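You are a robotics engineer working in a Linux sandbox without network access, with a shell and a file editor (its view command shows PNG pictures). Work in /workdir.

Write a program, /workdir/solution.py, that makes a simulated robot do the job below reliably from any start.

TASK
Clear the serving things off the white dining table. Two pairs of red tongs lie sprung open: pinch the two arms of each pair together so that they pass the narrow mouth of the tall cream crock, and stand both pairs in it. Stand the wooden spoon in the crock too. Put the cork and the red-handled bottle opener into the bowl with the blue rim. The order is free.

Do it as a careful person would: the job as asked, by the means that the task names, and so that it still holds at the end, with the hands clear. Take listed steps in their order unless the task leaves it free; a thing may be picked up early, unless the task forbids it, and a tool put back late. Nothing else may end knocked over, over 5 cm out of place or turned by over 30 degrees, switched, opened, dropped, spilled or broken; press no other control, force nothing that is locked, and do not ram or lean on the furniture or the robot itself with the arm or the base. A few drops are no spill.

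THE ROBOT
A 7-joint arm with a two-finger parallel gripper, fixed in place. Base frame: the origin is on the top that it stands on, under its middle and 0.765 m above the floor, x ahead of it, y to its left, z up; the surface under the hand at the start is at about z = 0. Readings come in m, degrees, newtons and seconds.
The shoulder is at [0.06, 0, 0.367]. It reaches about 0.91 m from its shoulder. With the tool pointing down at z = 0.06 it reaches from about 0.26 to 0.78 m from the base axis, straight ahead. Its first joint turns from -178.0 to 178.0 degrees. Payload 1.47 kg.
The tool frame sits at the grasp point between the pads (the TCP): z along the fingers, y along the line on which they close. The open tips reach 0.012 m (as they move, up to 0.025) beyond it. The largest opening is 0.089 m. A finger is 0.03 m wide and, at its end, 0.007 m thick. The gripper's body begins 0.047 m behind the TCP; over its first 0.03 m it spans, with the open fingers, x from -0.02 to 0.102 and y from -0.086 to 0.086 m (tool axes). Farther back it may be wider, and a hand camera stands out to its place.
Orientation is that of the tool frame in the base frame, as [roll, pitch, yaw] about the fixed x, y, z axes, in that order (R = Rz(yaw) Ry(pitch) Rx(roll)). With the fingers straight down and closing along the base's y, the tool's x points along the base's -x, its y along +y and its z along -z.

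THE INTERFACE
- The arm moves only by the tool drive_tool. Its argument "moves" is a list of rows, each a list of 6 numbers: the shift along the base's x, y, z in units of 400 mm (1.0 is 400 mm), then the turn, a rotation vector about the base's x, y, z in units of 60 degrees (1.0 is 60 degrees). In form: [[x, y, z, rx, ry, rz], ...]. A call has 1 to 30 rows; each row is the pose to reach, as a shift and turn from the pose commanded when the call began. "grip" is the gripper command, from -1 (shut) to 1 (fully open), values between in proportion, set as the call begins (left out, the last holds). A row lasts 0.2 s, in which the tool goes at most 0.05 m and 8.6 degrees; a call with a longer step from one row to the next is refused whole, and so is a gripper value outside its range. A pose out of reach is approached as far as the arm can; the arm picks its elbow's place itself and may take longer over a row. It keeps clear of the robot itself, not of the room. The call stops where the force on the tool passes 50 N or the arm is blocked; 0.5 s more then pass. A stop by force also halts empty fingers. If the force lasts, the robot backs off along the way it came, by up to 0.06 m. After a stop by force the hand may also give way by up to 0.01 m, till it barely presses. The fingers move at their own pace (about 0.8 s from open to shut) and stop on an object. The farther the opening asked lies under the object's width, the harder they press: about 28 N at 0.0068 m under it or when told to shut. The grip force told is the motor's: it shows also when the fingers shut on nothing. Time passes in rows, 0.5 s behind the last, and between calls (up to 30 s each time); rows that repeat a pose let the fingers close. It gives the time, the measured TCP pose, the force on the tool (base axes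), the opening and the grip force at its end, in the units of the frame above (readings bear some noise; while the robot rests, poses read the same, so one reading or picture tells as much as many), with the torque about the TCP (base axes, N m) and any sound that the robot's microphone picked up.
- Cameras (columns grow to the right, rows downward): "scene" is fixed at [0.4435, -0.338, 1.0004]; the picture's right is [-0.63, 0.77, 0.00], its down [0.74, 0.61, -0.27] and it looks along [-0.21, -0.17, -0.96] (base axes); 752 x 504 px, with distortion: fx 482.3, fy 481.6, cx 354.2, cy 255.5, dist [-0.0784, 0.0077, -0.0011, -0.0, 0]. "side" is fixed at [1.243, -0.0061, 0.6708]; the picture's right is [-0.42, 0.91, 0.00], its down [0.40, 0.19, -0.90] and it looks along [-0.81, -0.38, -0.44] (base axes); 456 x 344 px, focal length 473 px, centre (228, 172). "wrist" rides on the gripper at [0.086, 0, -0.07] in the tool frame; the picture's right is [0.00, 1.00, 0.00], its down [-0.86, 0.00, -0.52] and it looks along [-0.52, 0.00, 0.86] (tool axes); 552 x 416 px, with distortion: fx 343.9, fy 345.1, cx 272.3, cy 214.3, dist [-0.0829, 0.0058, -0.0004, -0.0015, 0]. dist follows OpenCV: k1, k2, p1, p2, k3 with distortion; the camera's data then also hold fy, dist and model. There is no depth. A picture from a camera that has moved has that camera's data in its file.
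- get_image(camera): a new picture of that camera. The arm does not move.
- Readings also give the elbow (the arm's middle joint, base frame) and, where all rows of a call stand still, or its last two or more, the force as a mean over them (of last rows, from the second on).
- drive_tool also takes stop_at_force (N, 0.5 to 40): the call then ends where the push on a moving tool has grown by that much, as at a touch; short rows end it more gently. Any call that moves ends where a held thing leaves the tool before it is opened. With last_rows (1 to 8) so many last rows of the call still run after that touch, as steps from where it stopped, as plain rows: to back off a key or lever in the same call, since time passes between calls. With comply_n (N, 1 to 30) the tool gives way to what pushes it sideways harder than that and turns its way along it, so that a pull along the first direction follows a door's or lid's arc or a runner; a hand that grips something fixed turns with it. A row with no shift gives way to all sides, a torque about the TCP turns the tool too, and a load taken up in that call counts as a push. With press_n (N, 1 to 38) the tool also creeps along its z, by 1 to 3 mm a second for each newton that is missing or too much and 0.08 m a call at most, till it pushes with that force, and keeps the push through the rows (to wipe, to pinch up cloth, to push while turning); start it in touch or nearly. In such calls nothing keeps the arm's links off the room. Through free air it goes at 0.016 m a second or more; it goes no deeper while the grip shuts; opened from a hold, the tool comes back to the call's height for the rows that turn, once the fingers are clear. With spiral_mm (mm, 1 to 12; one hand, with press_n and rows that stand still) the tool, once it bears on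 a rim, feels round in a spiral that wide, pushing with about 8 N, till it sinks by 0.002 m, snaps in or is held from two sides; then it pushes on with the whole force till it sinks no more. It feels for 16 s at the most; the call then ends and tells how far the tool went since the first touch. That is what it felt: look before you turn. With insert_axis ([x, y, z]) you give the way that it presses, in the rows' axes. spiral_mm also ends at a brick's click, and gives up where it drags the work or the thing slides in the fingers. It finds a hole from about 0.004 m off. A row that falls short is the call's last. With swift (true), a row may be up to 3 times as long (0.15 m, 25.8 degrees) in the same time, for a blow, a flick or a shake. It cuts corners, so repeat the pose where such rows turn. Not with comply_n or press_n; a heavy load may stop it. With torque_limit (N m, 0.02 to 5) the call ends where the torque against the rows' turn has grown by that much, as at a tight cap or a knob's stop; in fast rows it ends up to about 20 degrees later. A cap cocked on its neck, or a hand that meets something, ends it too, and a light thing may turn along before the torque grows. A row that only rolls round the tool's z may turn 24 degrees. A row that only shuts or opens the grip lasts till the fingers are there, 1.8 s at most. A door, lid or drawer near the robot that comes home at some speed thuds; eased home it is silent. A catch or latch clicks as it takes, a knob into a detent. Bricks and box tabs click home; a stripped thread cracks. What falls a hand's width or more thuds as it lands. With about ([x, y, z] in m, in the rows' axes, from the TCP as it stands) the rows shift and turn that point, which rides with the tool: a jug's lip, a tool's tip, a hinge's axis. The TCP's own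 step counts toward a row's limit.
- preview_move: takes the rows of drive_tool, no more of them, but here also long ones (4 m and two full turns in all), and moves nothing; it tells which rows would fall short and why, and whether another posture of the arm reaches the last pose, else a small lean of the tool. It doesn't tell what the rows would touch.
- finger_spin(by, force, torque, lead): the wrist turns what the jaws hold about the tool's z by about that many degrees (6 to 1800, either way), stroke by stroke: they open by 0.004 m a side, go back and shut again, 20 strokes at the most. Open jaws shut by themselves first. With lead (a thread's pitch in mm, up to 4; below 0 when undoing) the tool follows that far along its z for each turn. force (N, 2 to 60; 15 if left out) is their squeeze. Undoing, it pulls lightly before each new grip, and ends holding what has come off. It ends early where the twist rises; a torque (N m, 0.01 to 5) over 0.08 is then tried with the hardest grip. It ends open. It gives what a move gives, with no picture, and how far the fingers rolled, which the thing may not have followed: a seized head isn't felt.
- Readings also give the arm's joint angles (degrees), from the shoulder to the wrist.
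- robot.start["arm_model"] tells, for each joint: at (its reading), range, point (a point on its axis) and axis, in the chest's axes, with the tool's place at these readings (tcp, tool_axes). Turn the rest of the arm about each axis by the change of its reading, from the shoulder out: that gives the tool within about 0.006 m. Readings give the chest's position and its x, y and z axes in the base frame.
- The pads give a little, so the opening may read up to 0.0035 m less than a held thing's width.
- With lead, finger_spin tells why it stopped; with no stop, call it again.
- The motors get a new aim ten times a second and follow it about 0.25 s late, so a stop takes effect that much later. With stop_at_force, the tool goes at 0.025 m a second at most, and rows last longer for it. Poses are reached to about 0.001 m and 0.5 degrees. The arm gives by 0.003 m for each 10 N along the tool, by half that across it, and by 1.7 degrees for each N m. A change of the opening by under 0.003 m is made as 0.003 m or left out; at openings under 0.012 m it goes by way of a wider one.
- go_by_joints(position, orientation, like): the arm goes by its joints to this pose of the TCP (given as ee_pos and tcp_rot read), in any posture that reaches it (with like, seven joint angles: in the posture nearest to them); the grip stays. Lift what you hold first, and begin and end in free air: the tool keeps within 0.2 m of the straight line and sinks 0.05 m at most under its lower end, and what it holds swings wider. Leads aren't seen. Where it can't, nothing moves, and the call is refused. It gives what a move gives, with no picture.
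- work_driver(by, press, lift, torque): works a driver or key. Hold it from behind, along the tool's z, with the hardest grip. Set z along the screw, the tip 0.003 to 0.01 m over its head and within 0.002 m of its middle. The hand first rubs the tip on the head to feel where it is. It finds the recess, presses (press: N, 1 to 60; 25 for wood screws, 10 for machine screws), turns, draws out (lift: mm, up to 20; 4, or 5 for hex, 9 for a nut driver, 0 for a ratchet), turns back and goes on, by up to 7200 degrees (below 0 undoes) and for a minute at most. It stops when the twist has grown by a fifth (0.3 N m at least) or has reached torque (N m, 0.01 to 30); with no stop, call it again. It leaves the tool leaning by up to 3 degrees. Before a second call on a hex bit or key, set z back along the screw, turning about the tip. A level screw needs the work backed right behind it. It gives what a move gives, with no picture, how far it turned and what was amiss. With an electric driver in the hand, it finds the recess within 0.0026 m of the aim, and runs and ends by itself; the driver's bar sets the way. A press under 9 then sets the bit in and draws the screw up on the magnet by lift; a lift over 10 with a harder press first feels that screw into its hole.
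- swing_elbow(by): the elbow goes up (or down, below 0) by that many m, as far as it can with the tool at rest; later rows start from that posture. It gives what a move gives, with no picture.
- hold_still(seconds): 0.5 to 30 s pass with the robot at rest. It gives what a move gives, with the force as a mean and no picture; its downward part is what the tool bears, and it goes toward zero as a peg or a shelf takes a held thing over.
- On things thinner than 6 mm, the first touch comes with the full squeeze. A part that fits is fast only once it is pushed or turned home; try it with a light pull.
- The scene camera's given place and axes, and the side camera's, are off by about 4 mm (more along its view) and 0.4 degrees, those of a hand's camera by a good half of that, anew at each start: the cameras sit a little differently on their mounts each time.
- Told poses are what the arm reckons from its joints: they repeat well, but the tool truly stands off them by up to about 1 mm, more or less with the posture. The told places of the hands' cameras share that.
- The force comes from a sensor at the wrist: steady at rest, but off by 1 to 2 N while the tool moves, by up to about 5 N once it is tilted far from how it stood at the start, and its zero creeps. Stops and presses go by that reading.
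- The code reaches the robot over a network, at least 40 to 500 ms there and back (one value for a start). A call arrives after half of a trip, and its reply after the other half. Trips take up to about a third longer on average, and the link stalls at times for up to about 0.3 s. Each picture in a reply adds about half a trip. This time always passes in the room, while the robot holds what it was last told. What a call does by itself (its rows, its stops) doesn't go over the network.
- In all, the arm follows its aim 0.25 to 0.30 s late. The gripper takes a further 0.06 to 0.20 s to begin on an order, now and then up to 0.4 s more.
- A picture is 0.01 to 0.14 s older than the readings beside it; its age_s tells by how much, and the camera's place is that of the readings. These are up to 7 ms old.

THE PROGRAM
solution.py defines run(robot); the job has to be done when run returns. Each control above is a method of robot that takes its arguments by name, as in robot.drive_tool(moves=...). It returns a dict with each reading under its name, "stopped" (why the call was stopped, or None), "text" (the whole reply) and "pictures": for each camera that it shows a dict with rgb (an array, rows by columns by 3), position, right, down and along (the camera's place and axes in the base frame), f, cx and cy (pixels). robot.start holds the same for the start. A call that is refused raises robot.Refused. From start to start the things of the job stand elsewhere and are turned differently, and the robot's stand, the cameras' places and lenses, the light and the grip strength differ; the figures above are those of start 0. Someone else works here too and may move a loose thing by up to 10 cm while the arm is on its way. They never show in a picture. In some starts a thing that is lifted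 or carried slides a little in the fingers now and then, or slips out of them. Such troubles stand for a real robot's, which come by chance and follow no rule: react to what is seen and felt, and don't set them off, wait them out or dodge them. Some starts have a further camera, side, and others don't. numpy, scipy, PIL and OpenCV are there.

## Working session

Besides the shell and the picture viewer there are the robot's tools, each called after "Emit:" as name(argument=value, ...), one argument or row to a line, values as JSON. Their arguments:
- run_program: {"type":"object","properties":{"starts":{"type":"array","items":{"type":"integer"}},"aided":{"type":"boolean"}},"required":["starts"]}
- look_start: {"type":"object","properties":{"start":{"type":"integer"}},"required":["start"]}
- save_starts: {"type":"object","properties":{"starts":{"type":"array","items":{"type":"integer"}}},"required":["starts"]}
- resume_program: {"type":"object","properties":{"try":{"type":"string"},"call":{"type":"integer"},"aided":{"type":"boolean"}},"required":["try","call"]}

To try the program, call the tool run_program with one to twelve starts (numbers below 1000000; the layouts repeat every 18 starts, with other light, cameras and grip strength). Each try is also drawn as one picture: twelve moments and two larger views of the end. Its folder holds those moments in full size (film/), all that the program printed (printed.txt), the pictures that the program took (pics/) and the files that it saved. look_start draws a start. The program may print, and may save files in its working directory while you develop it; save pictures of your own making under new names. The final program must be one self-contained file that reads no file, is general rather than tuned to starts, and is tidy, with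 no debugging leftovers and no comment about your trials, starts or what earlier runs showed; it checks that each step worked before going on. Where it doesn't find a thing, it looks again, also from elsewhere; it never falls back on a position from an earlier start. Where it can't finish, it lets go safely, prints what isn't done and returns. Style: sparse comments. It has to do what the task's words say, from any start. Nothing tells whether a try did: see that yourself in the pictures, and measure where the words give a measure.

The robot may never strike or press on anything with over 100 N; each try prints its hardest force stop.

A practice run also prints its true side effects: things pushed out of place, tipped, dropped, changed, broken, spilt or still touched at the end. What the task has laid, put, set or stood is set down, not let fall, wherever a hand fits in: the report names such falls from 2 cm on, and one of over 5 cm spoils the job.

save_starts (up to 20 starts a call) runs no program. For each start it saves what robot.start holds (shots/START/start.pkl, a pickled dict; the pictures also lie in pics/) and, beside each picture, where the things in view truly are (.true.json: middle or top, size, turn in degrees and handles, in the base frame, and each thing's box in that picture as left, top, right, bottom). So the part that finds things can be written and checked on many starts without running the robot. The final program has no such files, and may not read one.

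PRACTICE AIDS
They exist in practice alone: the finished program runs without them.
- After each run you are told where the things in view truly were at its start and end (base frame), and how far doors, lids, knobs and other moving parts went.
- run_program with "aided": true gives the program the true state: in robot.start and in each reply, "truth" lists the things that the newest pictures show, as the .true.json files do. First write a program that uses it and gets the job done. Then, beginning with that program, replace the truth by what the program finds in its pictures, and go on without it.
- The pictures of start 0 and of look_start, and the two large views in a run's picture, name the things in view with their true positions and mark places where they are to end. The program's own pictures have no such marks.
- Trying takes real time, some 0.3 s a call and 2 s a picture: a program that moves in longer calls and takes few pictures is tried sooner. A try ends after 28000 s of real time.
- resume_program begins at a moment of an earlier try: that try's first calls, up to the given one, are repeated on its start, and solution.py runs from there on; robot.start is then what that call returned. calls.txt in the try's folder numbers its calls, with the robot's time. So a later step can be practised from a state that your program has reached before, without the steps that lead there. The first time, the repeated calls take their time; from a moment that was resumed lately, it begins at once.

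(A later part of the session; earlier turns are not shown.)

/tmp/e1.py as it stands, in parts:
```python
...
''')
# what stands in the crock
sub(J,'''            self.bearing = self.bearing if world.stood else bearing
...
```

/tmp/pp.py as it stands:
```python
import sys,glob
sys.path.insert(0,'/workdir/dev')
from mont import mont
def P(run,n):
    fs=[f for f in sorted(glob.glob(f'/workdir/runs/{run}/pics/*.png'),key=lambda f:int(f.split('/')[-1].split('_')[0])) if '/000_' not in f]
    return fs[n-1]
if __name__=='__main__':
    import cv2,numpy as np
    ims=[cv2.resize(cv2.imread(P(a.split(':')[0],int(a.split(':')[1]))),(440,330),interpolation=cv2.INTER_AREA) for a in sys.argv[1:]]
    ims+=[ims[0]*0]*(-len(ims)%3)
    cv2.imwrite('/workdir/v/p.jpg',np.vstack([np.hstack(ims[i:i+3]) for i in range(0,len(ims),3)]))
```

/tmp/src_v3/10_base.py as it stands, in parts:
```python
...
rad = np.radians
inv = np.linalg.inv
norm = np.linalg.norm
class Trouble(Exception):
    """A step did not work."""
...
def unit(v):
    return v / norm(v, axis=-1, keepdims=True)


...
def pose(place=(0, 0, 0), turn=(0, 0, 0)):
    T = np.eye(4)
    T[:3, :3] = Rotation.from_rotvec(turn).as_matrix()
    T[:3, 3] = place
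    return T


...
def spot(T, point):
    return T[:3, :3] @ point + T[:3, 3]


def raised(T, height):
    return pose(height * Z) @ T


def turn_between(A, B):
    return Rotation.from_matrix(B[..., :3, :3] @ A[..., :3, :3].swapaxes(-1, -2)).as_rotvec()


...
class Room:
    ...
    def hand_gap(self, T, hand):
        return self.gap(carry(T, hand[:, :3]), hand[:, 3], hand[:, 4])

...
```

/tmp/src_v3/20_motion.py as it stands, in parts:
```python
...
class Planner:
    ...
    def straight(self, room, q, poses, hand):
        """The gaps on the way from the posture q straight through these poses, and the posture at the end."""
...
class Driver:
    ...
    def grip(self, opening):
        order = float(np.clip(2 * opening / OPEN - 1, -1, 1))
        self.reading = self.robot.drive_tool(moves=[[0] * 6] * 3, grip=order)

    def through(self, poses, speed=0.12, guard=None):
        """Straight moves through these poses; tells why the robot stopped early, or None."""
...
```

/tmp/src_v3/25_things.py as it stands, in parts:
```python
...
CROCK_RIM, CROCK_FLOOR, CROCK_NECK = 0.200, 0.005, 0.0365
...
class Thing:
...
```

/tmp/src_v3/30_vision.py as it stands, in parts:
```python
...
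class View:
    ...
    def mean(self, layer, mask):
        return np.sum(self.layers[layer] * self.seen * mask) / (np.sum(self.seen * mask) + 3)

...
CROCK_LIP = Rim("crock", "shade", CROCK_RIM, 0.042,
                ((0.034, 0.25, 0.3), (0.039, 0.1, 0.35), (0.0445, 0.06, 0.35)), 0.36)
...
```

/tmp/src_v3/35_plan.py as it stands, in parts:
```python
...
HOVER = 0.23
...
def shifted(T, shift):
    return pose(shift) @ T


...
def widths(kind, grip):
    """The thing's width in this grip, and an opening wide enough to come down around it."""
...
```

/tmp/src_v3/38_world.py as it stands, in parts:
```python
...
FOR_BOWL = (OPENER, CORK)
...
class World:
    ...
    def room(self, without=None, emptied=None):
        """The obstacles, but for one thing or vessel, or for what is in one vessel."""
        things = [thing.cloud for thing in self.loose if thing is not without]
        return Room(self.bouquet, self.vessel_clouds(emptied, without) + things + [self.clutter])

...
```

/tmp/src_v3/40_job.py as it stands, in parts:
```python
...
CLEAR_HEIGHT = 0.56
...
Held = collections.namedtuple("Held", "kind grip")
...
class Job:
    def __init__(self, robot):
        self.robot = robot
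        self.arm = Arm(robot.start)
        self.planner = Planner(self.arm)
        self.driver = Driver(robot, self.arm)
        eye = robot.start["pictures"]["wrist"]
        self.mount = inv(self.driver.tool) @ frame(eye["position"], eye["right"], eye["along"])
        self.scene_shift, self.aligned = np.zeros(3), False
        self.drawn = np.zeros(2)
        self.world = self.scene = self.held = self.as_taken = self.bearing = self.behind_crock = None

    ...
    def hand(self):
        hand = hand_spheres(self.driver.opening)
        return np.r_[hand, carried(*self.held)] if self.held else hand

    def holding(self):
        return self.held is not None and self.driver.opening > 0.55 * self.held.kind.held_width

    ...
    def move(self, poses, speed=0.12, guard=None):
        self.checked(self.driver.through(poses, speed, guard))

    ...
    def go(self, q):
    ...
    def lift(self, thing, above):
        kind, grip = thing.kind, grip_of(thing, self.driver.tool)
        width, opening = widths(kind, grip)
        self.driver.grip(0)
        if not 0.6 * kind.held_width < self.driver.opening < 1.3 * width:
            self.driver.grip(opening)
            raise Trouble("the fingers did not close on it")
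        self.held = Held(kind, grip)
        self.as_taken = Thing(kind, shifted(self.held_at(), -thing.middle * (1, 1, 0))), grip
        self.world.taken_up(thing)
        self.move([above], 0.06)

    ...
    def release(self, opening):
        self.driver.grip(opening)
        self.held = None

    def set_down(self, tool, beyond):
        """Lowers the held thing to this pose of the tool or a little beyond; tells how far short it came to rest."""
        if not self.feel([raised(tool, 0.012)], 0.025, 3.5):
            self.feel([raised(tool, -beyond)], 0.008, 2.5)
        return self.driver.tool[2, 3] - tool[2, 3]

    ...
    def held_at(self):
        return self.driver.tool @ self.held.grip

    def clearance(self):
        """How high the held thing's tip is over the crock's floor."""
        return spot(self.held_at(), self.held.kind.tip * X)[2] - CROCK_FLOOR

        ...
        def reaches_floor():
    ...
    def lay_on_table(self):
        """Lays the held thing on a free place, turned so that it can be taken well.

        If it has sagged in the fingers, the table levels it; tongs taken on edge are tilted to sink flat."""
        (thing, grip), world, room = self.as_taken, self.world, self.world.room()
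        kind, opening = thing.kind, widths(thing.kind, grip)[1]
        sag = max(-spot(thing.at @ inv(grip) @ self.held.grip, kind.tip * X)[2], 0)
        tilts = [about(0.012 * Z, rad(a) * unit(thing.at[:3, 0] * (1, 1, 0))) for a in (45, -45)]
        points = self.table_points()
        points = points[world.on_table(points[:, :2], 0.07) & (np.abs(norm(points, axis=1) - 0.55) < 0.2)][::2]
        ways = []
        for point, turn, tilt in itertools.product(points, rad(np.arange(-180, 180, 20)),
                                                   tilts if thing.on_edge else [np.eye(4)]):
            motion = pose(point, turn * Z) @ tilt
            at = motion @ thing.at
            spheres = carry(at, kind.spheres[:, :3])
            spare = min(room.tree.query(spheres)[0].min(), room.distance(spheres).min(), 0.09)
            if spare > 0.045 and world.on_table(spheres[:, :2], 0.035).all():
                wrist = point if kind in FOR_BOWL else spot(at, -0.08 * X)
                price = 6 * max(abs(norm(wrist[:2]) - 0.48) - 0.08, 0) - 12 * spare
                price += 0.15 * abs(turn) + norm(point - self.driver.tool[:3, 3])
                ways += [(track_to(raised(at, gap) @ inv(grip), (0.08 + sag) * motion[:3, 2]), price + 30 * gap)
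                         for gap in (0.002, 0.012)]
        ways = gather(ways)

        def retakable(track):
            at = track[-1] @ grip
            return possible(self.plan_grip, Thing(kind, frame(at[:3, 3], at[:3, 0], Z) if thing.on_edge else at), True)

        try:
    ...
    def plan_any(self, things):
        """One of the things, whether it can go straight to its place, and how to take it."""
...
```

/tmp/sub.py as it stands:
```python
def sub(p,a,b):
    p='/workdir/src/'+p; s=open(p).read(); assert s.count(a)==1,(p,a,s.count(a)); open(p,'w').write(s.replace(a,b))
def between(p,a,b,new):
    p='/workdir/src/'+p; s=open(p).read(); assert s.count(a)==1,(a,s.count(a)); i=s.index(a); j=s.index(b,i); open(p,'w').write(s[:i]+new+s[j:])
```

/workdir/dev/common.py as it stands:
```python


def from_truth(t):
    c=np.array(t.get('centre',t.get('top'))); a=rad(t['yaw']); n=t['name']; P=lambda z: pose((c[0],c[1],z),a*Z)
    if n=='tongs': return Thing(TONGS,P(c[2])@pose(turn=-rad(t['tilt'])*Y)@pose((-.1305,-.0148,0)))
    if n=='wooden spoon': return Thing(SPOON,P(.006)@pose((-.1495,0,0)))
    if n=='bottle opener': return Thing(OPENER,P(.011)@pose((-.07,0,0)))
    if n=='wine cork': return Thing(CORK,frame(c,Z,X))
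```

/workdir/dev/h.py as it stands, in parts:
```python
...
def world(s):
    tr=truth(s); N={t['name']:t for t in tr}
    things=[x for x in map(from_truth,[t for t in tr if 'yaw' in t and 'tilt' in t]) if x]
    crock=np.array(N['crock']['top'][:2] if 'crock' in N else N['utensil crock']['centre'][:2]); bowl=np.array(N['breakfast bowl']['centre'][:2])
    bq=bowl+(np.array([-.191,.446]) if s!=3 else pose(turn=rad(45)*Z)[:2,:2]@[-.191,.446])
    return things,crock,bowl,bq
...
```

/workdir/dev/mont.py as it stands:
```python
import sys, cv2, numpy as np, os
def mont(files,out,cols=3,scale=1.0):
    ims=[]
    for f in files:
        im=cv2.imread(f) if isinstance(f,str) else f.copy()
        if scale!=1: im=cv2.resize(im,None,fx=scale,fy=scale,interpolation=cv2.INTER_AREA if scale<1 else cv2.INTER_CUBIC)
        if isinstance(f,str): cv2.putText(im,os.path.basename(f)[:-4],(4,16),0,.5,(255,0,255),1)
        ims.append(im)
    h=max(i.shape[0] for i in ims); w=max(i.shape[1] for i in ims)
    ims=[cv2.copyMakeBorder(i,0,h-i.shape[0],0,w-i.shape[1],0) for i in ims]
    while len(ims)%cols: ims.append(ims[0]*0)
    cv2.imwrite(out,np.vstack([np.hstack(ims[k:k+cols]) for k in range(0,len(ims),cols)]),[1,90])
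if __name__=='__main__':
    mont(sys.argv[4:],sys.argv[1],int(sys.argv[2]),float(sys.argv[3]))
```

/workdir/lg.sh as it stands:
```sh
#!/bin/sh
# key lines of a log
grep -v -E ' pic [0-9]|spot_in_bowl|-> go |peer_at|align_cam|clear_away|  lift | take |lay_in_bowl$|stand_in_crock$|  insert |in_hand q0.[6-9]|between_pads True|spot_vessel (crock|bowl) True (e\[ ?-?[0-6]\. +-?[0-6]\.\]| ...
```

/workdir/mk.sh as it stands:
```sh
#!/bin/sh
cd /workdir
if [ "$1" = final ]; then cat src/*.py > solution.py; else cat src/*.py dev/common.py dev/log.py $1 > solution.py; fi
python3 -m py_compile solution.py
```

```bash
cd /workdir && python3 - <<'EOF'
s=open('/tmp/e1.py').read()
s=s[:s.index('# what stands in the crock')]
s+='''
sub(J,"""            self.bearing = self.bearing if world.stood else bearing
            world.stood.append(kind)
            if reaches_floor():
                return True
            self.move([tool(entry, max(self.clearance(), 0.04)), tool(entry, HOVER)], 0.05)
            world.stood.pop()
""","""            self.bearing = self.bearing if world.stood else bearing
            if reaches_floor():
                return True
            self.move([tool(entry, max(self.clearance(), 0.04)), tool(entry, HOVER)], 0.05)
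""")
sub(J,"""        self.driver.grip(opening)
        self.held = None

""","""        self.driver.grip(opening)
        self.note_empty_hand()

    def note_empty_hand(self):
        self.world.let_go(Thing(self.held.kind, self.held_at()))
        self.held = None

""")
sub(J,"""            self.held = self.held if self.holding() else None
""","""            if self.held and not self.holding():
                self.note_empty_hand()
""")
sub('38_world.py',"""    @contextlib.contextmanager
    def crock_at""","""    def let_go(self, thing):
        \\"\\"\\"Notes that the thing stands in the crock if it left the hand with its tip in there.\\"\\"\\"
        tip = spot(thing.at, thing.kind.tip * X)
        if thing.kind not in FOR_BOWL and CROCK_LIP in self.vessels:
            self.stood += [thing.kind] * bool(tip[2] < CROCK_RIM and norm(tip[:2] - self.crock) < 0.06)

    @contextlib.contextmanager
    def crock_at""")
between(J,"""        room, tool = self.world.room(), self.driver.tool
        if room.hand_gap(tool, self.hand()) < 0.025:""","    # ------------------------------------------------------------ looking","""        room = self.world.room()
        for _ in range(3 if self.held else 1):
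            tool = self.driver.tool
            if room.hand_gap(tool, self.hand()) > 0.025:
                return
            goals = [shifted(tool, 0.09 * unit(up * Z - back * tool[:3, 2])) for up, back in ((1, 0), (1, 1), (0, 1))]
            gaps = [self.planner.straight(room, self.driver.joints, [T], self.hand())[0] for T in goals]
            self.driver.through([goals[np.argmax([g.mean() + g.min() for g in gaps])]], 0.025, 10)

""")
sub('20_motion.py',"""                return self.reading["stopped"]
        return None
""","""                return self.reading["stopped"]
            if norm((self.tool - part[-1])[:3, 3]) > 0.015 or norm(turn_between(self.tool, part[-1])) > rad(5):
                return "it fell short"
        return None
""")
sub(J,"""        self.move([raised(self.driver.tool, CLEAR_HEIGHT - self.driver.tool[2, 3])])
""","""        self.driver.through([raised(self.driver.tool, CLEAR_HEIGHT - self.driver.tool[2, 3])])
""")
sub(J,"""        sag = max(-spot(thing.at @ inv(grip) @ self.held.grip, kind.tip * X)[2], 0)
""","""        sag = max(-spot(thing.at @ inv(grip) @ self.held.grip, kind.tip * X)[2], abs(inv(grip)[0, 3] - kind.balance))
""")
sub(J,"""        self.go(q)
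        self.set_down(track[-1], 0.015)
        self.release(opening)
""","""        self.go(q)
        if self.set_down(track[-1], 0.015) > 0.04:
            raise Trouble("it could not be lowered to the table")
        self.release(opening)
""")
sub(J,"""                self.world.upset.add(item)
""","""                self.world.doubt(item)
""")
sub('38_world.py',"""    @contextlib.contextmanager
    def crock_at""","""    def doubt(self, kind):
        \\"\\"\\"Notes that a step with this kind went wrong; what was in the bowl then has to be seen there again.\\"\\"\\"
        self.upset.add(kind)
        if kind in FOR_BOWL:
            self.laid = {}

    @contextlib.contextmanager
    def crock_at""")
sub(J,"""    def plan_any(self, things):
        \\"\\"\\"One of the things, whether it can go straight to its place, and how to take it.\\"\\"\\"
        kind = things[0].kind
        finals = (False,) if kind is self.behind_crock and kind not in FOR_BOWL else (True, False)
""","""    def plan_any(self, things, turn):
        \\"\\"\\"One of the things, whether it can go straight to its place, and how to take it.\\"\\"\\"
        kind = things[0].kind
        finals = (True, False) if turn % 4 < 3 else (False, True)
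        if kind is self.behind_crock and kind not in FOR_BOWL:
            finals = (False,)
""")
sub(J,"self.plan_any(things) if","self.plan_any(things, turn) if")
sub(J,"self.plan_any([thing])","self.plan_any([thing], turn)")
'''
open('/tmp/e1.py','w').write(s)
EOF
python3 /tmp/e1.py && ./mk.sh && awk 'length>120' src/*.py; grep -n "def recover" -A 18 src/40_job.py
```

```text
594:    def recover(self):
595-        """Ends with an empty hand in free air."""
596-        for tries_left in (3, 2, 1, 0):
597-            if self.held and not self.holding():
598-                self.note_empty_hand()
599-            self.withdraw()
600-            if not self.held:
601-                return
602-            if tries_left:
603-                with contextlib.suppress(Trouble, self.robot.Refused):
604-                    self.lay_on_table()
605-        self.driver.through([raised(self.driver.tool, -0.6)], 0.025, 3)
606-        self.release(self.driver.opening + 0.02)
607-        self.withdraw()
608-
609-    def undone(self):
610-        world = self.world
611-        kinds = [kind for kind in ORDER if not world or world.unplaced(kind) or world.lying(kind)]
612-        return kinds + [CROCK_LIP] * bool(norm(self.drawn) > 0.025)
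```

```bash
cd /workdir && cat > /tmp/e2.py <<'EOF'
exec(open('/tmp/sub.py').read())
J='40_job.py'
sub(J,"def plan_any(self, things, turn):","def plan_any(self, things):")
sub(J,"self.plan_any(things, turn) if","self.plan_any(things) if")
sub(J,"self.plan_any([thing], turn)","self.plan_any([thing])")
sub(J,"(True, False) if turn % 4 < 3 else (False, True)","(True, False) if self.missed_grips < 2 else (False, True)")
sub(J,"""            self.driver.grip(opening)
            raise Trouble("the fingers did not close on it")
        self.held = Held(kind, grip)
""","""            self.missed_grips += 1
            self.driver.grip(opening)
            raise Trouble("the fingers did not close on it")
        self.held, self.missed_grips = Held(kind, grip), 0
""")
sub(J,"        self.drawn = np.zeros(2)\n","        self.drawn, self.missed_grips = np.zeros(2), 0\n")
EOF
python3 /tmp/e2.py; awk '$1>368 && $1<600' runs/029_start143/log.txt | grep -E 'take |refind|lay_on|set_down|survey|!!' | cut -c1-170
```

```text
 368.8 c172    !! go Trouble it slipped out of the fingers
 368.8 c172   !! stand_in_crock Trouble it slipped out of the fingers
 368.8 c172  !! clear_away Trouble it slipped out of the fingers
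 373.9 c176 -> survey lost [] stood [] laid ['cork'] clutter 201 | ton e(-0,-3,-0d) | ton e(-1,-5,-1d) | woo e(-0,0,-1d) cpu4
 373.9 c176  take woode@[ 0.3657 -0.5878  0.006 ] yaw-164.6 el0.0 False . .
 388.7 c183   -> refind woode@[ 0.3668 -0.5877  0.006 ] yaw-163.8 el0.0 e(1,1,0d) 
 399.2 c188  lay_on_table
 417.2 c194   -> set_down -0.0008 F[0.  0.9 0.6] 
 429.2 c202 -> survey lost [] stood [] laid ['cork'] clutter 200 | ton e(-0,-3,-1d) | ton e(-1,-5,-1d) | woo e(-0,2,-0d) cpu3
 429.2 c202  take woode@[ 0.2688 -0.6226  0.006 ] yaw-44.2 el0.0 False . .
 444.0 c209   -> refind woode@[ 0.2691 -0.625   0.006 ] yaw-43.6 el0.0 e(-0,-0,0d) 
 453.8 c214  lay_on_table
 463.2 c217   -> set_down -0.0019 F[-0.2  0.4  0.3] 
 475.5 c225 -> survey lost [] stood [] laid ['cork'] clutter 219 | ton e(-1,-4,-1d) | ton e(-1,-5,-1d) | woo e(-0,3,-1d) cpu4
 475.5 c225  take woode@[ 0.2779 -0.63    0.006 ] yaw-43.8 el0.0 False . .
 490.2 c232   -> refind woode@[ 0.2783 -0.6323  0.006 ] yaw-43.1 el0.0 e(0,0,-0d) 
 499.6 c237  lay_on_table
 511.0 c240   -> set_down -0.0022 F[-0.2  0.8  0.4] 
 523.0 c248 -> survey lost [] stood [] laid ['cork'] clutter 204 | ton e(-0,-3,-1d) | ton e(-1,-5,-1d) | woo e(0,2,-1d) cpu3
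 523.0 c248  take woode@[ 0.2774 -0.631   0.006 ] yaw-43.7 el0.0 False . .
 535.9 c254   -> refind woode@[ 0.2768 -0.6319  0.006 ] yaw-43.1 el0.0 e(-1,1,-0d) 
 546.4 c259  lay_on_table
 557.4 c262   -> set_down -0.0019 F[-0.3  0.6  0. ] 
 568.5 c269 -> survey lost [] stood [] laid ['cork'] clutter 200 | ton e(-0,-3,-1d) | ton e(-1,-5,-1d) | woo e(0,2,-1d) cpu4
 568.5 c269  take woode@[ 0.2785 -0.6001  0.006 ] yaw-43.5 el0.0 False . .
 582.4 c275   -> refind woode@[ 0.2787 -0.6023  0.006 ] yaw-42.9 el0.0 e(0,0,0d) 
 592.2 c280    !! lift Trouble it slipped out of the fingers
 592.2 c280   !! take Trouble it slipped out of the fingers
 592.2 c280  !! clear_away Trouble it slipped out of the fingers
 598.5 c285 -> survey lost [] stood [] laid ['cork'] clutter 201 | ton e(-0,-3,-1d) | ton e(-1,-5,-1d) | woo e(0,2,-1d) cpu3
 598.5 c285  take woode@[ 0.273  -0.5986  0.006 ] yaw-41.7 el0.0 True . .
```

```bash
cd /workdir && cat > /tmp/e3.py <<'EOF'
exec(open('/tmp/sub.py').read())
J='40_job.py'
sub(J,"Thing(kind, shifted(self.held_at(), -thing.middle * (1, 1, 0))), grip","Thing(kind, self.held_at()), grip")
sub(J,"""        kind, opening = thing.kind, widths(thing.kind, grip)[1]
        sag""","""        kind, opening, origin = thing.kind, widths(thing.kind, grip)[1], thing.middle * (1, 1, 0)
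        sag""")
sub(J,"""            motion = pose(point, turn * Z) @ tilt
""","""            motion = pose(point, turn * Z) @ tilt @ pose(-origin)
""")
sub(J,"""                price += 0.15 * abs(turn) + norm(point - self.driver.tool[:3, 3])
""","""                as_before = norm(point - origin) < 0.08 and abs(turn) < 0.5
                price += 0.15 * abs(turn) + norm(point - self.driver.tool[:3, 3]) + as_before
""")
EOF
python3 /tmp/e3.py; ./mk.sh; sed -n '/def lay_on_table/,/making room/p' src/40_job.py
```

```text
    def lay_on_table(self):
        """Lays the held thing on a free place, turned so that it can be taken well.

        If it has sagged in the fingers, the table levels it; tongs taken on edge are tilted to sink flat."""
        (thing, grip), world, room = self.as_taken, self.world, self.world.room()
        kind, opening, origin = thing.kind, widths(thing.kind, grip)[1], thing.middle * (1, 1, 0)
        sag = max(-spot(thing.at @ inv(grip) @ self.held.grip, kind.tip * X)[2], abs(inv(grip)[0, 3] - kind.balance))
        tilts = [about(0.012 * Z, rad(a) * unit(thing.at[:3, 0] * (1, 1, 0))) for a in (45, -45)]
        points = self.table_points()
        points = points[world.on_table(points[:, :2], 0.07) & (np.abs(norm(points, axis=1) - 0.55) < 0.2)][::2]
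        ways = []
        for point, turn, tilt in itertools.product(points, rad(np.arange(-180, 180, 20)),
                                                   tilts if thing.on_edge else [np.eye(4)]):
            motion = pose(point, turn * Z) @ tilt @ pose(-origin)
            at = motion @ thing.at
            spheres = carry(at, kind.spheres[:, :3])
            spare = min(room.tree.query(spheres)[0].min(), room.distance(spheres).min(), 0.09)
            if spare > 0.045 and world.on_table(spheres[:, :2], 0.035).all():
                wrist = point if kind in FOR_BOWL else spot(at, -0.08 * X)
                price = 6 * max(abs(norm(wrist[:2]) - 0.48) - 0.08, 0) - 12 * spare
                as_before = norm(point - origin) < 0.08 and abs(turn) < 0.5
                price += 0.15 * abs(turn) + norm(point - self.driver.tool[:3, 3]) + as_before
                ways += [(track_to(raised(at, gap) @ inv(grip), (0.08 + sag) * motion[:3, 2]), price + 30 * gap)
                         for gap in (0.002, 0.012)]
        ways = gather(ways)

        def retakable(track):
            at = track[-1] @ grip
            return possible(self.plan_grip, Thing(kind, frame(at[:3, 3], at[:3, 0], Z) if thing.on_edge else at), True)

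        try:
            track, q = self.choose(room, ways, gripping(opening), retakable)
        except NoWay:
            track, q = self.choose(room, ways, gripping(opening))
        self.go(q)
        if self.set_down(track[-1], 0.015) > 0.04:
            raise Trouble("it could not be lowered to the table")
        self.release(opening)
        self.move(track[:1], 0.05)

    # ------------------------------------------------------------ making room
```

Emit:
run_program(
  starts=[236,240,241,242,243,244,245,246,247],
  aided=true,
)

```text
start 236: the program ran to its end; ended at 483 s after 212 calls; force stops 0; side effects: none; picture: runs/030_start236/film.png
truly, at the start (base frame, m): wine cork middle [0.462, -0.721, 0.022], turned 51.0 degrees; breakfast bowl middle [0.219, -0.813, 0.033], turned 135.0 degrees; bottle opener middle [0.064, -0.601, 0.012], turned 135.0 degrees; wooden spoon middle [0.219, -0.615, 0.008], turned -135.0 degrees; tongs middle [0.446, -0.381, 0.013], turned -135.0 degrees; tongs middle [0.318, -0.339, 0.015], turned -135.0 degrees; tied bouquet middle [0.028, -0.368, 0.214], turned 135.0 degrees; glass vase middle [0.028, -0.368, 0.118], turned 135.0 degrees
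truly, at the end (base frame, m): wine cork middle [0.217, -0.793, 0.029], turned 28.0 degrees; breakfast bowl middle [0.219, -0.811, 0.033], turned 134.0 degrees; bottle opener middle [0.237, -0.808, 0.055], turned -166.0 degrees; wooden spoon middle [0.423, -0.602, 0.153], turned 142.0 degrees; tongs middle [0.393, -0.593, 0.14], turned 106.0 degrees; tongs middle [0.389, -0.568, 0.14], turned 4.0 degrees; tied bouquet middle [0.028, -0.368, 0.214], turned 135.0 degrees
truly, parts that move: remote channel button slides from 0 (shut) to 2 (open) mm: -0 at the start, -0 to -0 on the way, -0 at the end; remote power button slides from 0 (shut) to 2 (open) mm: -0 at the start, -0 to -0 on the way, -0 at the end
All done.

start 240: the program ran to its end; ended at 432 s after 203 calls; force stops 0; side effects: none; picture: runs/030_start240/film.png
truly, at the start (base frame, m): wine cork middle [0.445, -0.711, 0.022], turned 71.0 degrees; breakfast bowl middle [0.184, -0.778, 0.033], turned 135.0 degrees; bottle opener middle [0.028, -0.566, 0.012], turned 135.0 degrees; wooden spoon middle [0.184, -0.58, 0.008], turned -135.0 degrees; crock top [0.354, -0.636, 0.005], turned 135.0 degrees; tongs middle [0.434, -0.514, 0.015], turned 135.0 degrees; tongs middle [0.283, -0.304, 0.015], turned -135.0 degrees; tied bouquet middle [-0.007, -0.332, 0.214], turned 135.0 degrees; glass vase middle [-0.007, -0.332, 0.118], turned 135.0 degrees; utensil crock middle [0.354, -0.636, 0.101], turned 135.0 degrees
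truly, at the end (base frame, m): wine cork middle [0.164, -0.759, 0.035], turned 81.0 degrees; breakfast bowl middle [0.184, -0.776, 0.033], turned 138.0 degrees; bottle opener middle [0.177, -0.799, 0.05], turned -103.0 degrees; wooden spoon middle [0.369, -0.665, 0.152], turned 152.0 degrees; crock top [0.368, -0.639, 0.005], turned 138.0 degrees; tongs middle [0.364, -0.626, 0.143], turned -132.0 degrees; tongs middle [0.352, -0.654, 0.14], turned 104.0 degrees; tied bouquet middle [-0.007, -0.332, 0.214], turned 135.0 degrees
truly, parts that move: remote channel button slides from 0 (shut) to 2 (open) mm: -0 at the start, -0 to -0 on the way, -0 at the end; remote power button slides from 0 (shut) to 2 (open) mm: -0 at the start, -0 to -0 on the way, -0 at the end
All done.

start 241: the program ran to its end; ended at 379 s after 154 calls; force stops 0; side effects: none; picture: runs/030_start241/film.png
truly, at the start (base frame, m): wine cork middle [0.434, -0.444, 0.022], turned 13.0 degrees; breakfast bowl middle [0.184, -0.778, 0.033], turned 135.0 degrees; bottle opener middle [0.028, -0.566, 0.012], turned 135.0 degrees; wooden spoon middle [0.184, -0.58, 0.008], turned -135.0 degrees; crock top [0.475, -0.574, 0.005], turned -59.0 degrees; tongs middle [0.41, -0.346, 0.013], turned -135.0 degrees; tongs middle [0.283, -0.304, 0.015], turned -135.0 degrees; tied bouquet middle [-0.007, -0.332, 0.214], turned 135.0 degrees; glass vase middle [-0.007, -0.332, 0.118], turned 135.0 degrees
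truly, at the end (base frame, m): wine cork middle [0.165, -0.763, 0.029], turned -34.0 degrees; breakfast bowl middle [0.181, -0.774, 0.033], turned 137.0 degrees; bottle opener middle [0.171, -0.798, 0.05], turned -119.0 degrees; wooden spoon middle [0.5, -0.587, 0.153], turned 166.0 degrees; tongs middle [0.467, -0.58, 0.14], turned 129.0 degrees; tongs middle [0.456, -0.563, 0.141], turned 22.0 degrees; tied bouquet middle [-0.007, -0.332, 0.214], turned 135.0 degrees
truly, parts that move: remote channel button slides from 0 (shut) to 2 (open) mm: -0 at the start, -0 to -0 on the way, -0 at the end; remote power button slides from 0 (shut) to 2 (open) mm: -0 at the start, -0 to -0 on the way, -0 at the end
All done.

start 242: the program ran to its end; ended at 387 s after 181 calls; force stops 0; side effects: none; picture: runs/030_start242/film.png
truly, at the start (base frame, m): wine cork middle [0.494, -0.482, 0.022], turned 85.0 degrees; breakfast bowl middle [0.219, -0.813, 0.033], turned 135.0 degrees; bottle opener middle [0.064, -0.601, 0.012], turned 135.0 degrees; wooden spoon middle [0.219, -0.615, 0.008], turned -135.0 degrees; crock top [0.414, -0.59, 0.005], turned -129.0 degrees; tongs middle [0.446, -0.381, 0.013], turned -135.0 degrees; tongs middle [0.285, -0.399, 0.015], turned -153.0 degrees
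truly, at the end (base frame, m): wine cork middle [0.22, -0.79, 0.031], turned 26.0 degrees; breakfast bowl middle [0.219, -0.813, 0.033], turned 135.0 degrees; bottle opener middle [0.199, -0.804, 0.053], turned -26.0 degrees; wooden spoon middle [0.422, -0.616, 0.154], turned 88.0 degrees; tongs middle [0.399, -0.571, 0.141], turned -62.0 degrees; tongs middle [0.398, -0.592, 0.14], turned 98.0 degrees; tied bouquet middle [0.028, -0.368, 0.214], turned 135.0 degrees
truly, parts that move: remote channel button slides from 0 (shut) to 2 (open) mm: -0 at the start, -0 to -0 on the way, -0 at the end; remote power button slides from 0 (shut) to 2 (open) mm: -0 at the start, -0 to -0 on the way, -0 at the end
bottle opener: it slipped out of the fingers
All done.

start 243: the program ran to its end; ended at 550 s after 232 calls; force stops 0; side effects: none; picture: runs/030_start243/film.png
truly, at the start (base frame, m): wine cork middle [0.404, -0.442, 0.022], turned 60.0 degrees; breakfast bowl middle [0.184, -0.778, 0.033], turned 135.0 degrees; bottle opener middle [0.028, -0.566, 0.012], turned 135.0 degrees; wooden spoon middle [0.184, -0.58, 0.008], turned -135.0 degrees; tongs middle [0.41, -0.346, 0.013], turned -135.0 degrees; tongs middle [0.283, -0.304, 0.015], turned -135.0 degrees; tied bouquet middle [-0.007, -0.332, 0.214], turned 135.0 degrees; glass vase middle [-0.007, -0.332, 0.118], turned 135.0 degrees
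truly, at the end (base frame, m): wine cork middle [0.165, -0.766, 0.029], turned 4.0 degrees; breakfast bowl middle [0.184, -0.778, 0.033], turned 135.0 degrees; bottle opener middle [0.171, -0.8, 0.05], turned -124.0 degrees; wooden spoon middle [0.533, -0.662, 0.149], turned 140.0 degrees; tongs middle [0.532, -0.627, 0.142], turned -120.0 degrees; tongs middle [0.525, -0.654, 0.14], turned 180.0 degrees
truly, parts that move: remote power button slides from 0 (shut) to 2 (open) mm: -0 at the start, -0 to -0 on the way, -0 at the end; remote channel button slides from 0 (shut) to 2 (open) mm: -0 at the start, -0 to -0 on the way, -0 at the end
tongs: it could not be lowered into the crock
All done.

start 244: the program ran to its end; ended at 329 s after 145 calls; force stops 0; side effects: none; picture: runs/030_start244/film.png
truly, at the start (base frame, m): wine cork middle [0.421, -0.413, 0.022], turned -103.0 degrees; breakfast bowl middle [0.148, -0.742, 0.033], turned 135.0 degrees; bottle opener middle [-0.007, -0.53, 0.012], turned 135.0 degrees; wooden spoon middle [0.148, -0.544, 0.008], turned -135.0 degrees; crock top [0.404, -0.598, 0.005], turned -46.0 degrees; tongs middle [0.375, -0.311, 0.013], turned -135.0 degrees; tongs middle [0.247, -0.268, 0.015], turned -135.0 degrees; tied bouquet middle [-0.042, -0.297, 0.214], turned 135.0 degrees; glass vase middle [-0.042, -0.297, 0.118], turned 135.0 degrees
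truly, at the end (base frame, m): wine cork middle [0.143, -0.717, 0.033], turned -133.0 degrees; breakfast bowl middle [0.148, -0.742, 0.033], turned 135.0 degrees; bottle opener middle [0.131, -0.761, 0.05], turned -135.0 degrees; wooden spoon middle [0.407, -0.621, 0.151], turned 158.0 degrees; tongs middle [0.408, -0.579, 0.141], turned 39.0 degrees; tongs middle [0.397, -0.597, 0.142], turned 113.0 degrees; tied bouquet middle [-0.042, -0.297, 0.214], turned 135.0 degrees; glass vase middle [-0.042, -0.297, 0.118], turned 135.0 degrees
truly, parts that move: remote power button slides from 0 (shut) to 2 (open) mm: -0 at the start, -0 to -0 on the way, -0 at the end; remote channel button slides from 0 (shut) to 2 (open) mm: -0 at the start, -0 to -0 on the way, -0 at the end
All done.

start 245: the program ran to its end; ended at 368 s after 166 calls; force stops 0; side effects: none; picture: runs/030_start245/film.png
truly, at the start (base frame, m): wine cork middle [0.211, -0.446, 0.022], turned 55.0 degrees; breakfast bowl middle [0.184, -0.778, 0.033], turned 135.0 degrees; bottle opener middle [0.028, -0.566, 0.012], turned 135.0 degrees; wooden spoon middle [0.184, -0.58, 0.008], turned -135.0 degrees; crock top [0.479, -0.605, 0.005], turned -83.0 degrees; tongs middle [0.41, -0.346, 0.013], turned -135.0 degrees; tongs middle [0.283, -0.304, 0.015], turned -135.0 degrees; tied bouquet middle [-0.007, -0.332, 0.214], turned 135.0 degrees; glass vase middle [-0.007, -0.332, 0.118], turned 135.0 degrees
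truly, at the end (base frame, m): wine cork middle [0.169, -0.748, 0.027], turned 125.0 degrees; breakfast bowl middle [0.182, -0.776, 0.033], turned 135.0 degrees; bottle opener middle [0.175, -0.801, 0.05], turned -106.0 degrees; wooden spoon middle [0.482, -0.63, 0.151], turned 154.0 degrees; crock top [0.48, -0.605, 0.005], turned -82.0 degrees; tongs middle [0.474, -0.593, 0.142], turned -153.0 degrees; tongs middle [0.467, -0.623, 0.14], turned 114.0 degrees
truly, parts that move: remote power button slides from 0 (shut) to 2 (open) mm: -0 at the start, -0 to -0 on the way, -0 at the end; remote channel button slides from 0 (shut) to 2 (open) mm: -0 at the start, -0 to -0 on the way, -0 at the end
bottle opener: it is not where it was seen
All done.

start 246: the program ran to its end; ended at 408 s after 198 calls; force stops 0; side effects: none; picture: runs/030_start246/film.png
truly, at the start (base frame, m): wine cork middle [0.409, -0.564, 0.022], turned -79.0 degrees; breakfast bowl middle [0.184, -0.778, 0.033], turned 135.0 degrees; bottle opener middle [0.028, -0.566, 0.012], turned 135.0 degrees; wooden spoon middle [0.184, -0.58, 0.008], turned -135.0 degrees; crock top [0.354, -0.636, 0.005], turned 135.0 degrees; tongs middle [0.41, -0.346, 0.013], turned -135.0 degrees; tongs middle [0.283, -0.304, 0.015], turned -135.0 degrees; tied bouquet middle [-0.007, -0.332, 0.214], turned 135.0 degrees; utensil crock middle [0.354, -0.636, 0.101], turned 135.0 degrees; television remote middle [0.587, -0.488, 0.009], turned -160.0 degrees; remote channel button middle [0.594, -0.507, 0.022], slid to -0.0 (shut 0.0, open 0.002)
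truly, at the end (base frame, m): wine cork middle [0.196, -0.783, 0.019], turned -3.0 degrees; breakfast bowl middle [0.184, -0.778, 0.033], turned 135.0 degrees; bottle opener middle [0.173, -0.802, 0.05], turned -92.0 degrees; wooden spoon middle [0.386, -0.648, 0.151], turned -106.0 degrees; tongs middle [0.342, -0.623, 0.141], turned -73.0 degrees; tongs middle [0.339, -0.647, 0.14], turned 90.0 degrees; tied bouquet middle [-0.007, -0.332, 0.214], turned 135.0 degrees
truly, parts that move: remote channel button slides from 0 (shut) to 2 (open) mm: -0 at the start, -0 to -0 on the way, -0 at the end; remote power button slides from 0 (shut) to 2 (open) mm: -0 at the start, -0 to -0 on the way, -0 at the end
bottle opener: the arm cannot get there
All done.

start 247: the program ran to its end; ended at 363 s after 150 calls; force stops 0; side effects: none; picture: runs/030_start247/film.png
truly, at the start (base frame, m): wine cork middle [0.399, -0.542, 0.022], turned 76.0 degrees; breakfast bowl middle [0.184, -0.778, 0.033], turned 135.0 degrees; bottle opener middle [0.028, -0.566, 0.012], turned 135.0 degrees; wooden spoon middle [0.184, -0.58, 0.008], turned -135.0 degrees; tongs middle [0.41, -0.346, 0.013], turned -135.0 degrees; tongs middle [0.283, -0.304, 0.015], turned -135.0 degrees; tied bouquet middle [-0.007, -0.332, 0.214], turned 135.0 degrees; glass vase middle [-0.007, -0.332, 0.118], turned 135.0 degrees
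truly, at the end (base frame, m): wine cork middle [0.161, -0.762, 0.029], turned 117.0 degrees; breakfast bowl middle [0.179, -0.774, 0.033], turned 136.0 degrees; bottle opener middle [0.167, -0.797, 0.051], turned -122.0 degrees; wooden spoon middle [0.455, -0.668, 0.152], turned 177.0 degrees; tongs middle [0.424, -0.65, 0.14], turned 100.0 degrees; tongs middle [0.427, -0.63, 0.141], turned -78.0 degrees
truly, parts that move: remote power button slides from 0 (shut) to 2 (open) mm: -0 at the start, -0 to -0 on the way, -0 at the end; remote channel button slides from 0 (shut) to 2 (open) mm: -0 at the start, -0 to -0 on the way, -0 at the end
All done.
```

```bash
cd /workdir && for s in 243 246 245; do echo == $s; ./lg.sh 030_start$s; done; grep -n -E 'insert|inside_crock|find_rim crock|drive_tool  stopped|find_grip|spot_vessel crock' runs/030_start243/log.txt | awk -F: '$1>150' | cut -c1-170 | sed 's/  */ /g' | head -90
```

```text
== 243
 8.2 c6 -> spot_vessel bowl True e[ 1. -8.] 
 33.0 c18 SLOW 14 rssMB 455
 81.7 c35 -> set_down -0.0028 F[-0.1 -0.1 -0.5] 
 95.3 c46 SLOW 11 rssMB 455
 135.3 c60 -> set_down -0.0032 F[-0.3 0.1 -0.2] 
 198.8 c93 inside_crock True
 198.8 c93 -> insert True clr 0.0040 
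 261.5 c119 inside_crock True
 261.5 c119 -> insert True clr 0.0170 
 323.3 c146 -> insert False clr 0.2300 
 348.8 c155 -> insert False clr 0.2303 
 374.3 c164 -> insert False clr 0.2303 
 402.4 c174 -> insert False clr 0.2299 
 402.4 c174 !! stand_in_crock Trouble it could not be lowered into the crock
 406.9 c175 lay_on_table
 422.8 c179 -> set_down 0.0074 F[ 0.2 0.1 -1.5] 
 483.4 c206 -> insert False clr 0.2303 
 510.4 c215 -> insert False clr 0.2299 
 537.7 c225 inside_crock True
 537.7 c225 -> insert True clr 0.0082 
== 246
 24.3 c15 SLOW 14 rssMB 450
 57.1 c27 lay_on_table
 57.1 c27 !! lay_on_table NoWay the arm cannot get there
 57.1 c27 lay_on_table
 57.1 c27 !! lay_on_table NoWay the arm cannot get there
 57.1 c27 lay_on_table
 68.1 c32 REFUSED go_by_joints it found no way there; nothing moved
 70.8 c35 REFUSED go_by_joints it found no way there; nothing moved
 82.2 c39 -> set_down -0.0020 F[-0.4 0.6 0. ] 
 93.4 c47 SLOW 17 rssMB 450
 131.4 c60 REFUSED go_by_joints it found no way there; nothing moved
 146.8 c69 -> set_down -0.0006 F[0.3 0.7 0.4] 
 160.5 c80 look_for cork
 170.9 c83 sweep .
 219.6 c109 -> set_down -0.0018 F[-0.2 0.2 1.6] 
 252.6 c132 REFUSED go_by_joints it found no way there; nothing moved
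 277.7 c143 inside_crock True
 277.7 c143 -> insert True clr 0.0009 
 337.6 c169 find_rim crock [0.0019 0.0022] 0.26 vis0.27
 337.6 c169 inside_crock True
 337.6 c169 -> insert True clr 0.0076 
 397.7 c194 inside_crock True
 397.7 c194 -> insert True clr 0.0086 
== 245
 4.7 c4 -> spot_vessel crock True e[ 6. -9.] 
 4.7 c4 -> spot_vessel bowl True e[ 7. -5.] 
 26.1 c16 SLOW 15 rssMB 428
 51.6 c24 SLOW 10 rssMB 433
 64.3 c26 !! refind Trouble it is not where it was seen
 72.5 c33 SLOW 16 rssMB 433
 120.2 c49 -> set_down -0.0024 F[0.7 0.2 0.9] 
 132.9 c60 SLOW 10 rssMB 433
 173.3 c74 -> set_down 0.0038 F[0.5 0. 0.7] 
 207.1 c96 REFUSED go_by_joints it found no way there; nothing moved
 233.3 c107 inside_crock True
 233.3 c107 -> insert True clr -0.0035 
 294.4 c134 find_rim crock [0. 0.0005] 0.26 vis0.21
 294.4 c134 inside_crock True
 294.4 c134 -> insert True clr 0.0051 
 356.0 c159 inside_crock True
 356.0 c159 -> insert True clr 0.0055 
151: 273.0 c126 -> spot_vessel crock True [ 0.5392 -0.6369] 
169: 291.3 c135 -> find_grip st[0.0237 0.0002 0.0154] ax[-0.908 -0.011 0.419] cpu2
173: 299.7 c139 -> find_grip st[ 0.0217 -0.0014 0.0141] ax[-0.907 -0.008 0.421] cpu3
174: 299.7 c139 -> spot_vessel crock True e[-2. 4.] 
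175: 299.7 c139 insert -1.1880 .
178: 308.8 c142 -> find_grip st[ 0.0231 -0.0012 0.014 ] ax[-0.911 -0.009 0.413] 
179: 314.4 c144 drive_tool stopped in row 11: the force on the tool p [ 0.5295 -0.6155 0.335 ] w 0.0157 F [0.6, -0.2, -0.3]
180: 323.3 c146 -> insert False clr 0.2300 
184: 325.4 c148 -> find_grip st[ 0.0226 -0.0015 0.0143] ax[-0.919 -0.006 0.393] cpu3
185: 325.4 c148 -> spot_vessel crock True e[-0. 5.] 
186: 325.4 c148 insert -1.1880 .
189: 334.6 c151 -> find_grip st[ 0.0234 -0.0007 0.0138] ax[-0.92 -0.015 0.391] 
190: 340.0 c153 drive_tool stopped in row 11: the force on the tool p [ 0.5326 -0.6202 0.3347] w 0.0157 F [0.9, -0.1, -0.7]
191: 348.8 c155 -> insert False clr 0.2303 
195: 350.9 c157 -> find_grip st[ 0.0234 -0.0013 0.0139] ax[-0.932 -0.008 0.362] cpu3
196: 350.9 c157 -> spot_vessel crock True e[-1. 5.] 
197: 350.9 c157 insert -1.1880 .
200: 359.9 c160 -> find_grip st[ 0.0242 -0.0007 0.014 ] ax[-0.934 -0.018 0.356] 
201: 365.6 c162 drive_tool stopped in row 10: the force on the tool p [ 0.5286 -0.6101 0.3326] w 0.0157 F [0.5, 0.3, -1.3]
202: 374.3 c164 -> insert False clr 0.2303 
206: 378.6 c167 -> find_grip st[ 0.0227 -0.0026 0.0143] ax[-0.933 -0.01 0.36 ] cpu3
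207: 378.6 c167 -> spot_vessel crock True e[1. 5.] 
208: 378.6 c167 insert -1.1880 .
211: 387.9 c170 -> find_grip st[ 0.0229 -0.0007 0.0137] ax[-0.939 -0.016 0.345] 
212: 393.6 c172 drive_tool stopped in row 11: the force on the tool p [ 0.5264 -0.6189 0.3341] w 0.0157 F [0.2, -0.1, 0.0]
213: 402.4 c174 -> insert False clr 0.2299 
220: 421.2 c179 drive_tool stopped in row 5: the force on the tool p [ 0.3952 -0.3164 0.0392] w 0.0157 F [0.2, 0.1, -1.5]
226: 434.5 c185 -> spot_vessel crock True [ 0.5393 -0.6363] 
244: 453.9 c196 -> find_grip st[ 0.0266 -0. 0.0098] ax[-0.897 -0.012 0.443] cpu2
248: 460.1 c199 -> find_grip st[ 0.0256 -0.0013 0.0091] ax[-0.885 -0.011 0.465] cpu3
249: 460.1 c199 -> spot_vessel crock True e[1. 4.] 
250: 460.1 c199 insert -1.1880 .
253: 469.1 c202 -> find_grip st[ 0.0275 -0.0011 0.0078] ax[-0.888 -0.014 0.459] 
254: 474.6 c204 drive_tool stopped in row 11: the force on the tool p [ 0.5349 -0.6212 0.3306] w 0.0151 F [0.5, 0.2, -0.3]
255: 483.4 c206 -> insert False clr 0.2303 
259: 486.3 c208 -> find_grip st[ 0.0264 -0.0014 0.0089] ax[-0.888 -0.014 0.46 ] cpu3
260: 486.3 c208 -> spot_vessel crock True e[1. 5.] 
261: 486.3 c208 insert -1.1880 .
264: 496.1 c211 -> find_grip st[ 0.0269 -0.0015 0.0087] ax[-0.892 -0.017 0.452] 
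265: 501.6 c213 drive_tool stopped in row 11: the force on the tool p [ 0.537 -0.6251 0.3301] w 0.0151 F [0.6, 0.1, -0.2]
266: 510.4 c215 -> insert False clr 0.2299 
270: 512.7 c217 -> find_grip st[ 0.0274 -0.0016 0.009 ] ax[-0.899 -0.017 0.438] cpu2
271: 512.7 c217 -> spot_vessel crock True e[0. 4.] 
272: 512.7 c217 insert -1.1880 .
275: 521.5 c220 -> find_grip st[ 0.0276 -0.0017 0.0084] ax[-0.903 -0.017 0.429] 
276: 534.3 c224 drive_tool stopped in row 14: the force on the tool p [ 0.5422 -0.5968 0.245 ] w 0.0151 F [0.3, 0.2, -0.2]
278: 537.7 c225 find_rim crock [-0.0034 -0.0018] 0.39 vis0.73
279: 537.7 c225 inside_crock True
280: 537.7 c225 -> insert True clr 0.0082 
284: 549.8 c232 -> spot_vessel crock True [ 0.5393 -0.636 ] 
```

```bash
cd /workdir && grep -n -E ' pic ' runs/030_start243/log.txt | awk '$2>200 && $2<345' | tr -s ' ' | tr '\n' ';'; sed -n 120,150p runs/030_start243/log.txt | cut -c1-170 | sed 's/  */ /g'; python3 /tmp/pp.py 030_start243:31 030_start243:32 030_start243:33 030_start243:36 030_start243:37 030_start243:38
```

```text
114: 210.6 c100 pic 24 scene;124: 220.1 c103 pic 25 wrist;126: 224.7 c106 pic 26 wrist;131: 229.1 c109 pic 27 wrist;135: 236.8 c111 pic 28 wrist;140: 245.5 c114 pic 29 wrist;144: 261.5 c119 pic 30 wrist;150: 273.0 c126 pic 31 scene;160: 282.2 c129 pic 32 wrist;162: 286.8 c132 pic 33 wrist;167: 291.3 c135 pic 34 wrist;171: 299.7 c139 pic 35 wrist;176: 308.8 c142 pic 36 wrist;182: 325.4 c148 pic 37 wrist;187: 334.6 c151 pic 38 wrist; 210.6 c100 clear_away tongs 0
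 210.6 c100 take tongs@[ 0.2772 -0.2842 0.015 ] yaw-134.7 el0.0 True . .
 218.4 c101 -> go [-14. 15. -13. 144. -38. 36. -38.] off[ 7. 1. -7. -0. 3. -0. -2.] 
 218.4 c102 drive_tool grip p [ 0.3425 -0.2179 0.1006] w 0.052 F [0.4, 0.0, -0.5]
 220.1 c103 pic 25 wrist
 220.1 c103 -> refind tongs@[ 0.281 -0.2835 0.015 ] yaw-135.2 el0.0 e(-2,-1,-0d) 
 224.7 c106 pic 26 wrist
 224.7 c106 between_pads True e(-2,-1,-0d)
 224.7 c106 lift tongs@[ 0.281 -0.2835 0.015 ] yaw-135.2 el0.0 .
 224.7 c107 drive_tool grip p [ 0.3466 -0.2184 0.0307] w 0.0151 F [-0.2, 0.5, 0.5]
 229.1 c108 stand_in_crock
 229.1 c109 pic 27 wrist
 229.1 c109 in_hand q0.88
 229.1 c109 -> find_grip st[0.0272 0.0003 0.0106] ax[-0.898 -0.012 0.44 ] cpu2
 236.8 c110 -> go [ -9. 9. -54. 118. 1. -4. 6.] off[-11. -2. 9. -1. -20. 0. 17.] 
 236.8 c111 pic 28 wrist
 236.8 c111 in_hand q0.88
 236.8 c111 -> find_grip st[ 0.0261 -0.0017 0.0099] ax[-0.895 -0.008 0.445] cpu2
 236.8 c111 -> spot_vessel crock True e[0. 5.] 
 236.8 c111 insert -1.1880 .
 245.5 c114 pic 29 wrist
 245.5 c114 in_hand q0.90
 245.5 c114 -> find_grip st[ 0.0274 -0.0014 0.0093] ax[-0.895 -0.013 0.446] 
 258.9 c118 drive_tool stopped in row 10: the force on the tool p [ 0.5417 -0.6529 0.2529] w 0.0151 F [0.4, 1.4, -1.7]
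 261.5 c119 pic 30 wrist
 261.5 c119 find_rim crock [ 0.0009 -0.0007] 0.33 vis0.25
 261.5 c119 inside_crock True
 261.5 c119 -> insert True clr 0.0170 
 261.5 c120 drive_tool grip p [ 0.5418 -0.6535 0.2535] w 0.0337 F [0.5, 0.1, -0.2]
 273.0 c125 -> go [-20. -35. 0. 125. 0. 90. 25.] off[ 0. -0. -0. 0. -0. -0. 0.] 
 273.0 c126 pic 31 scene
```

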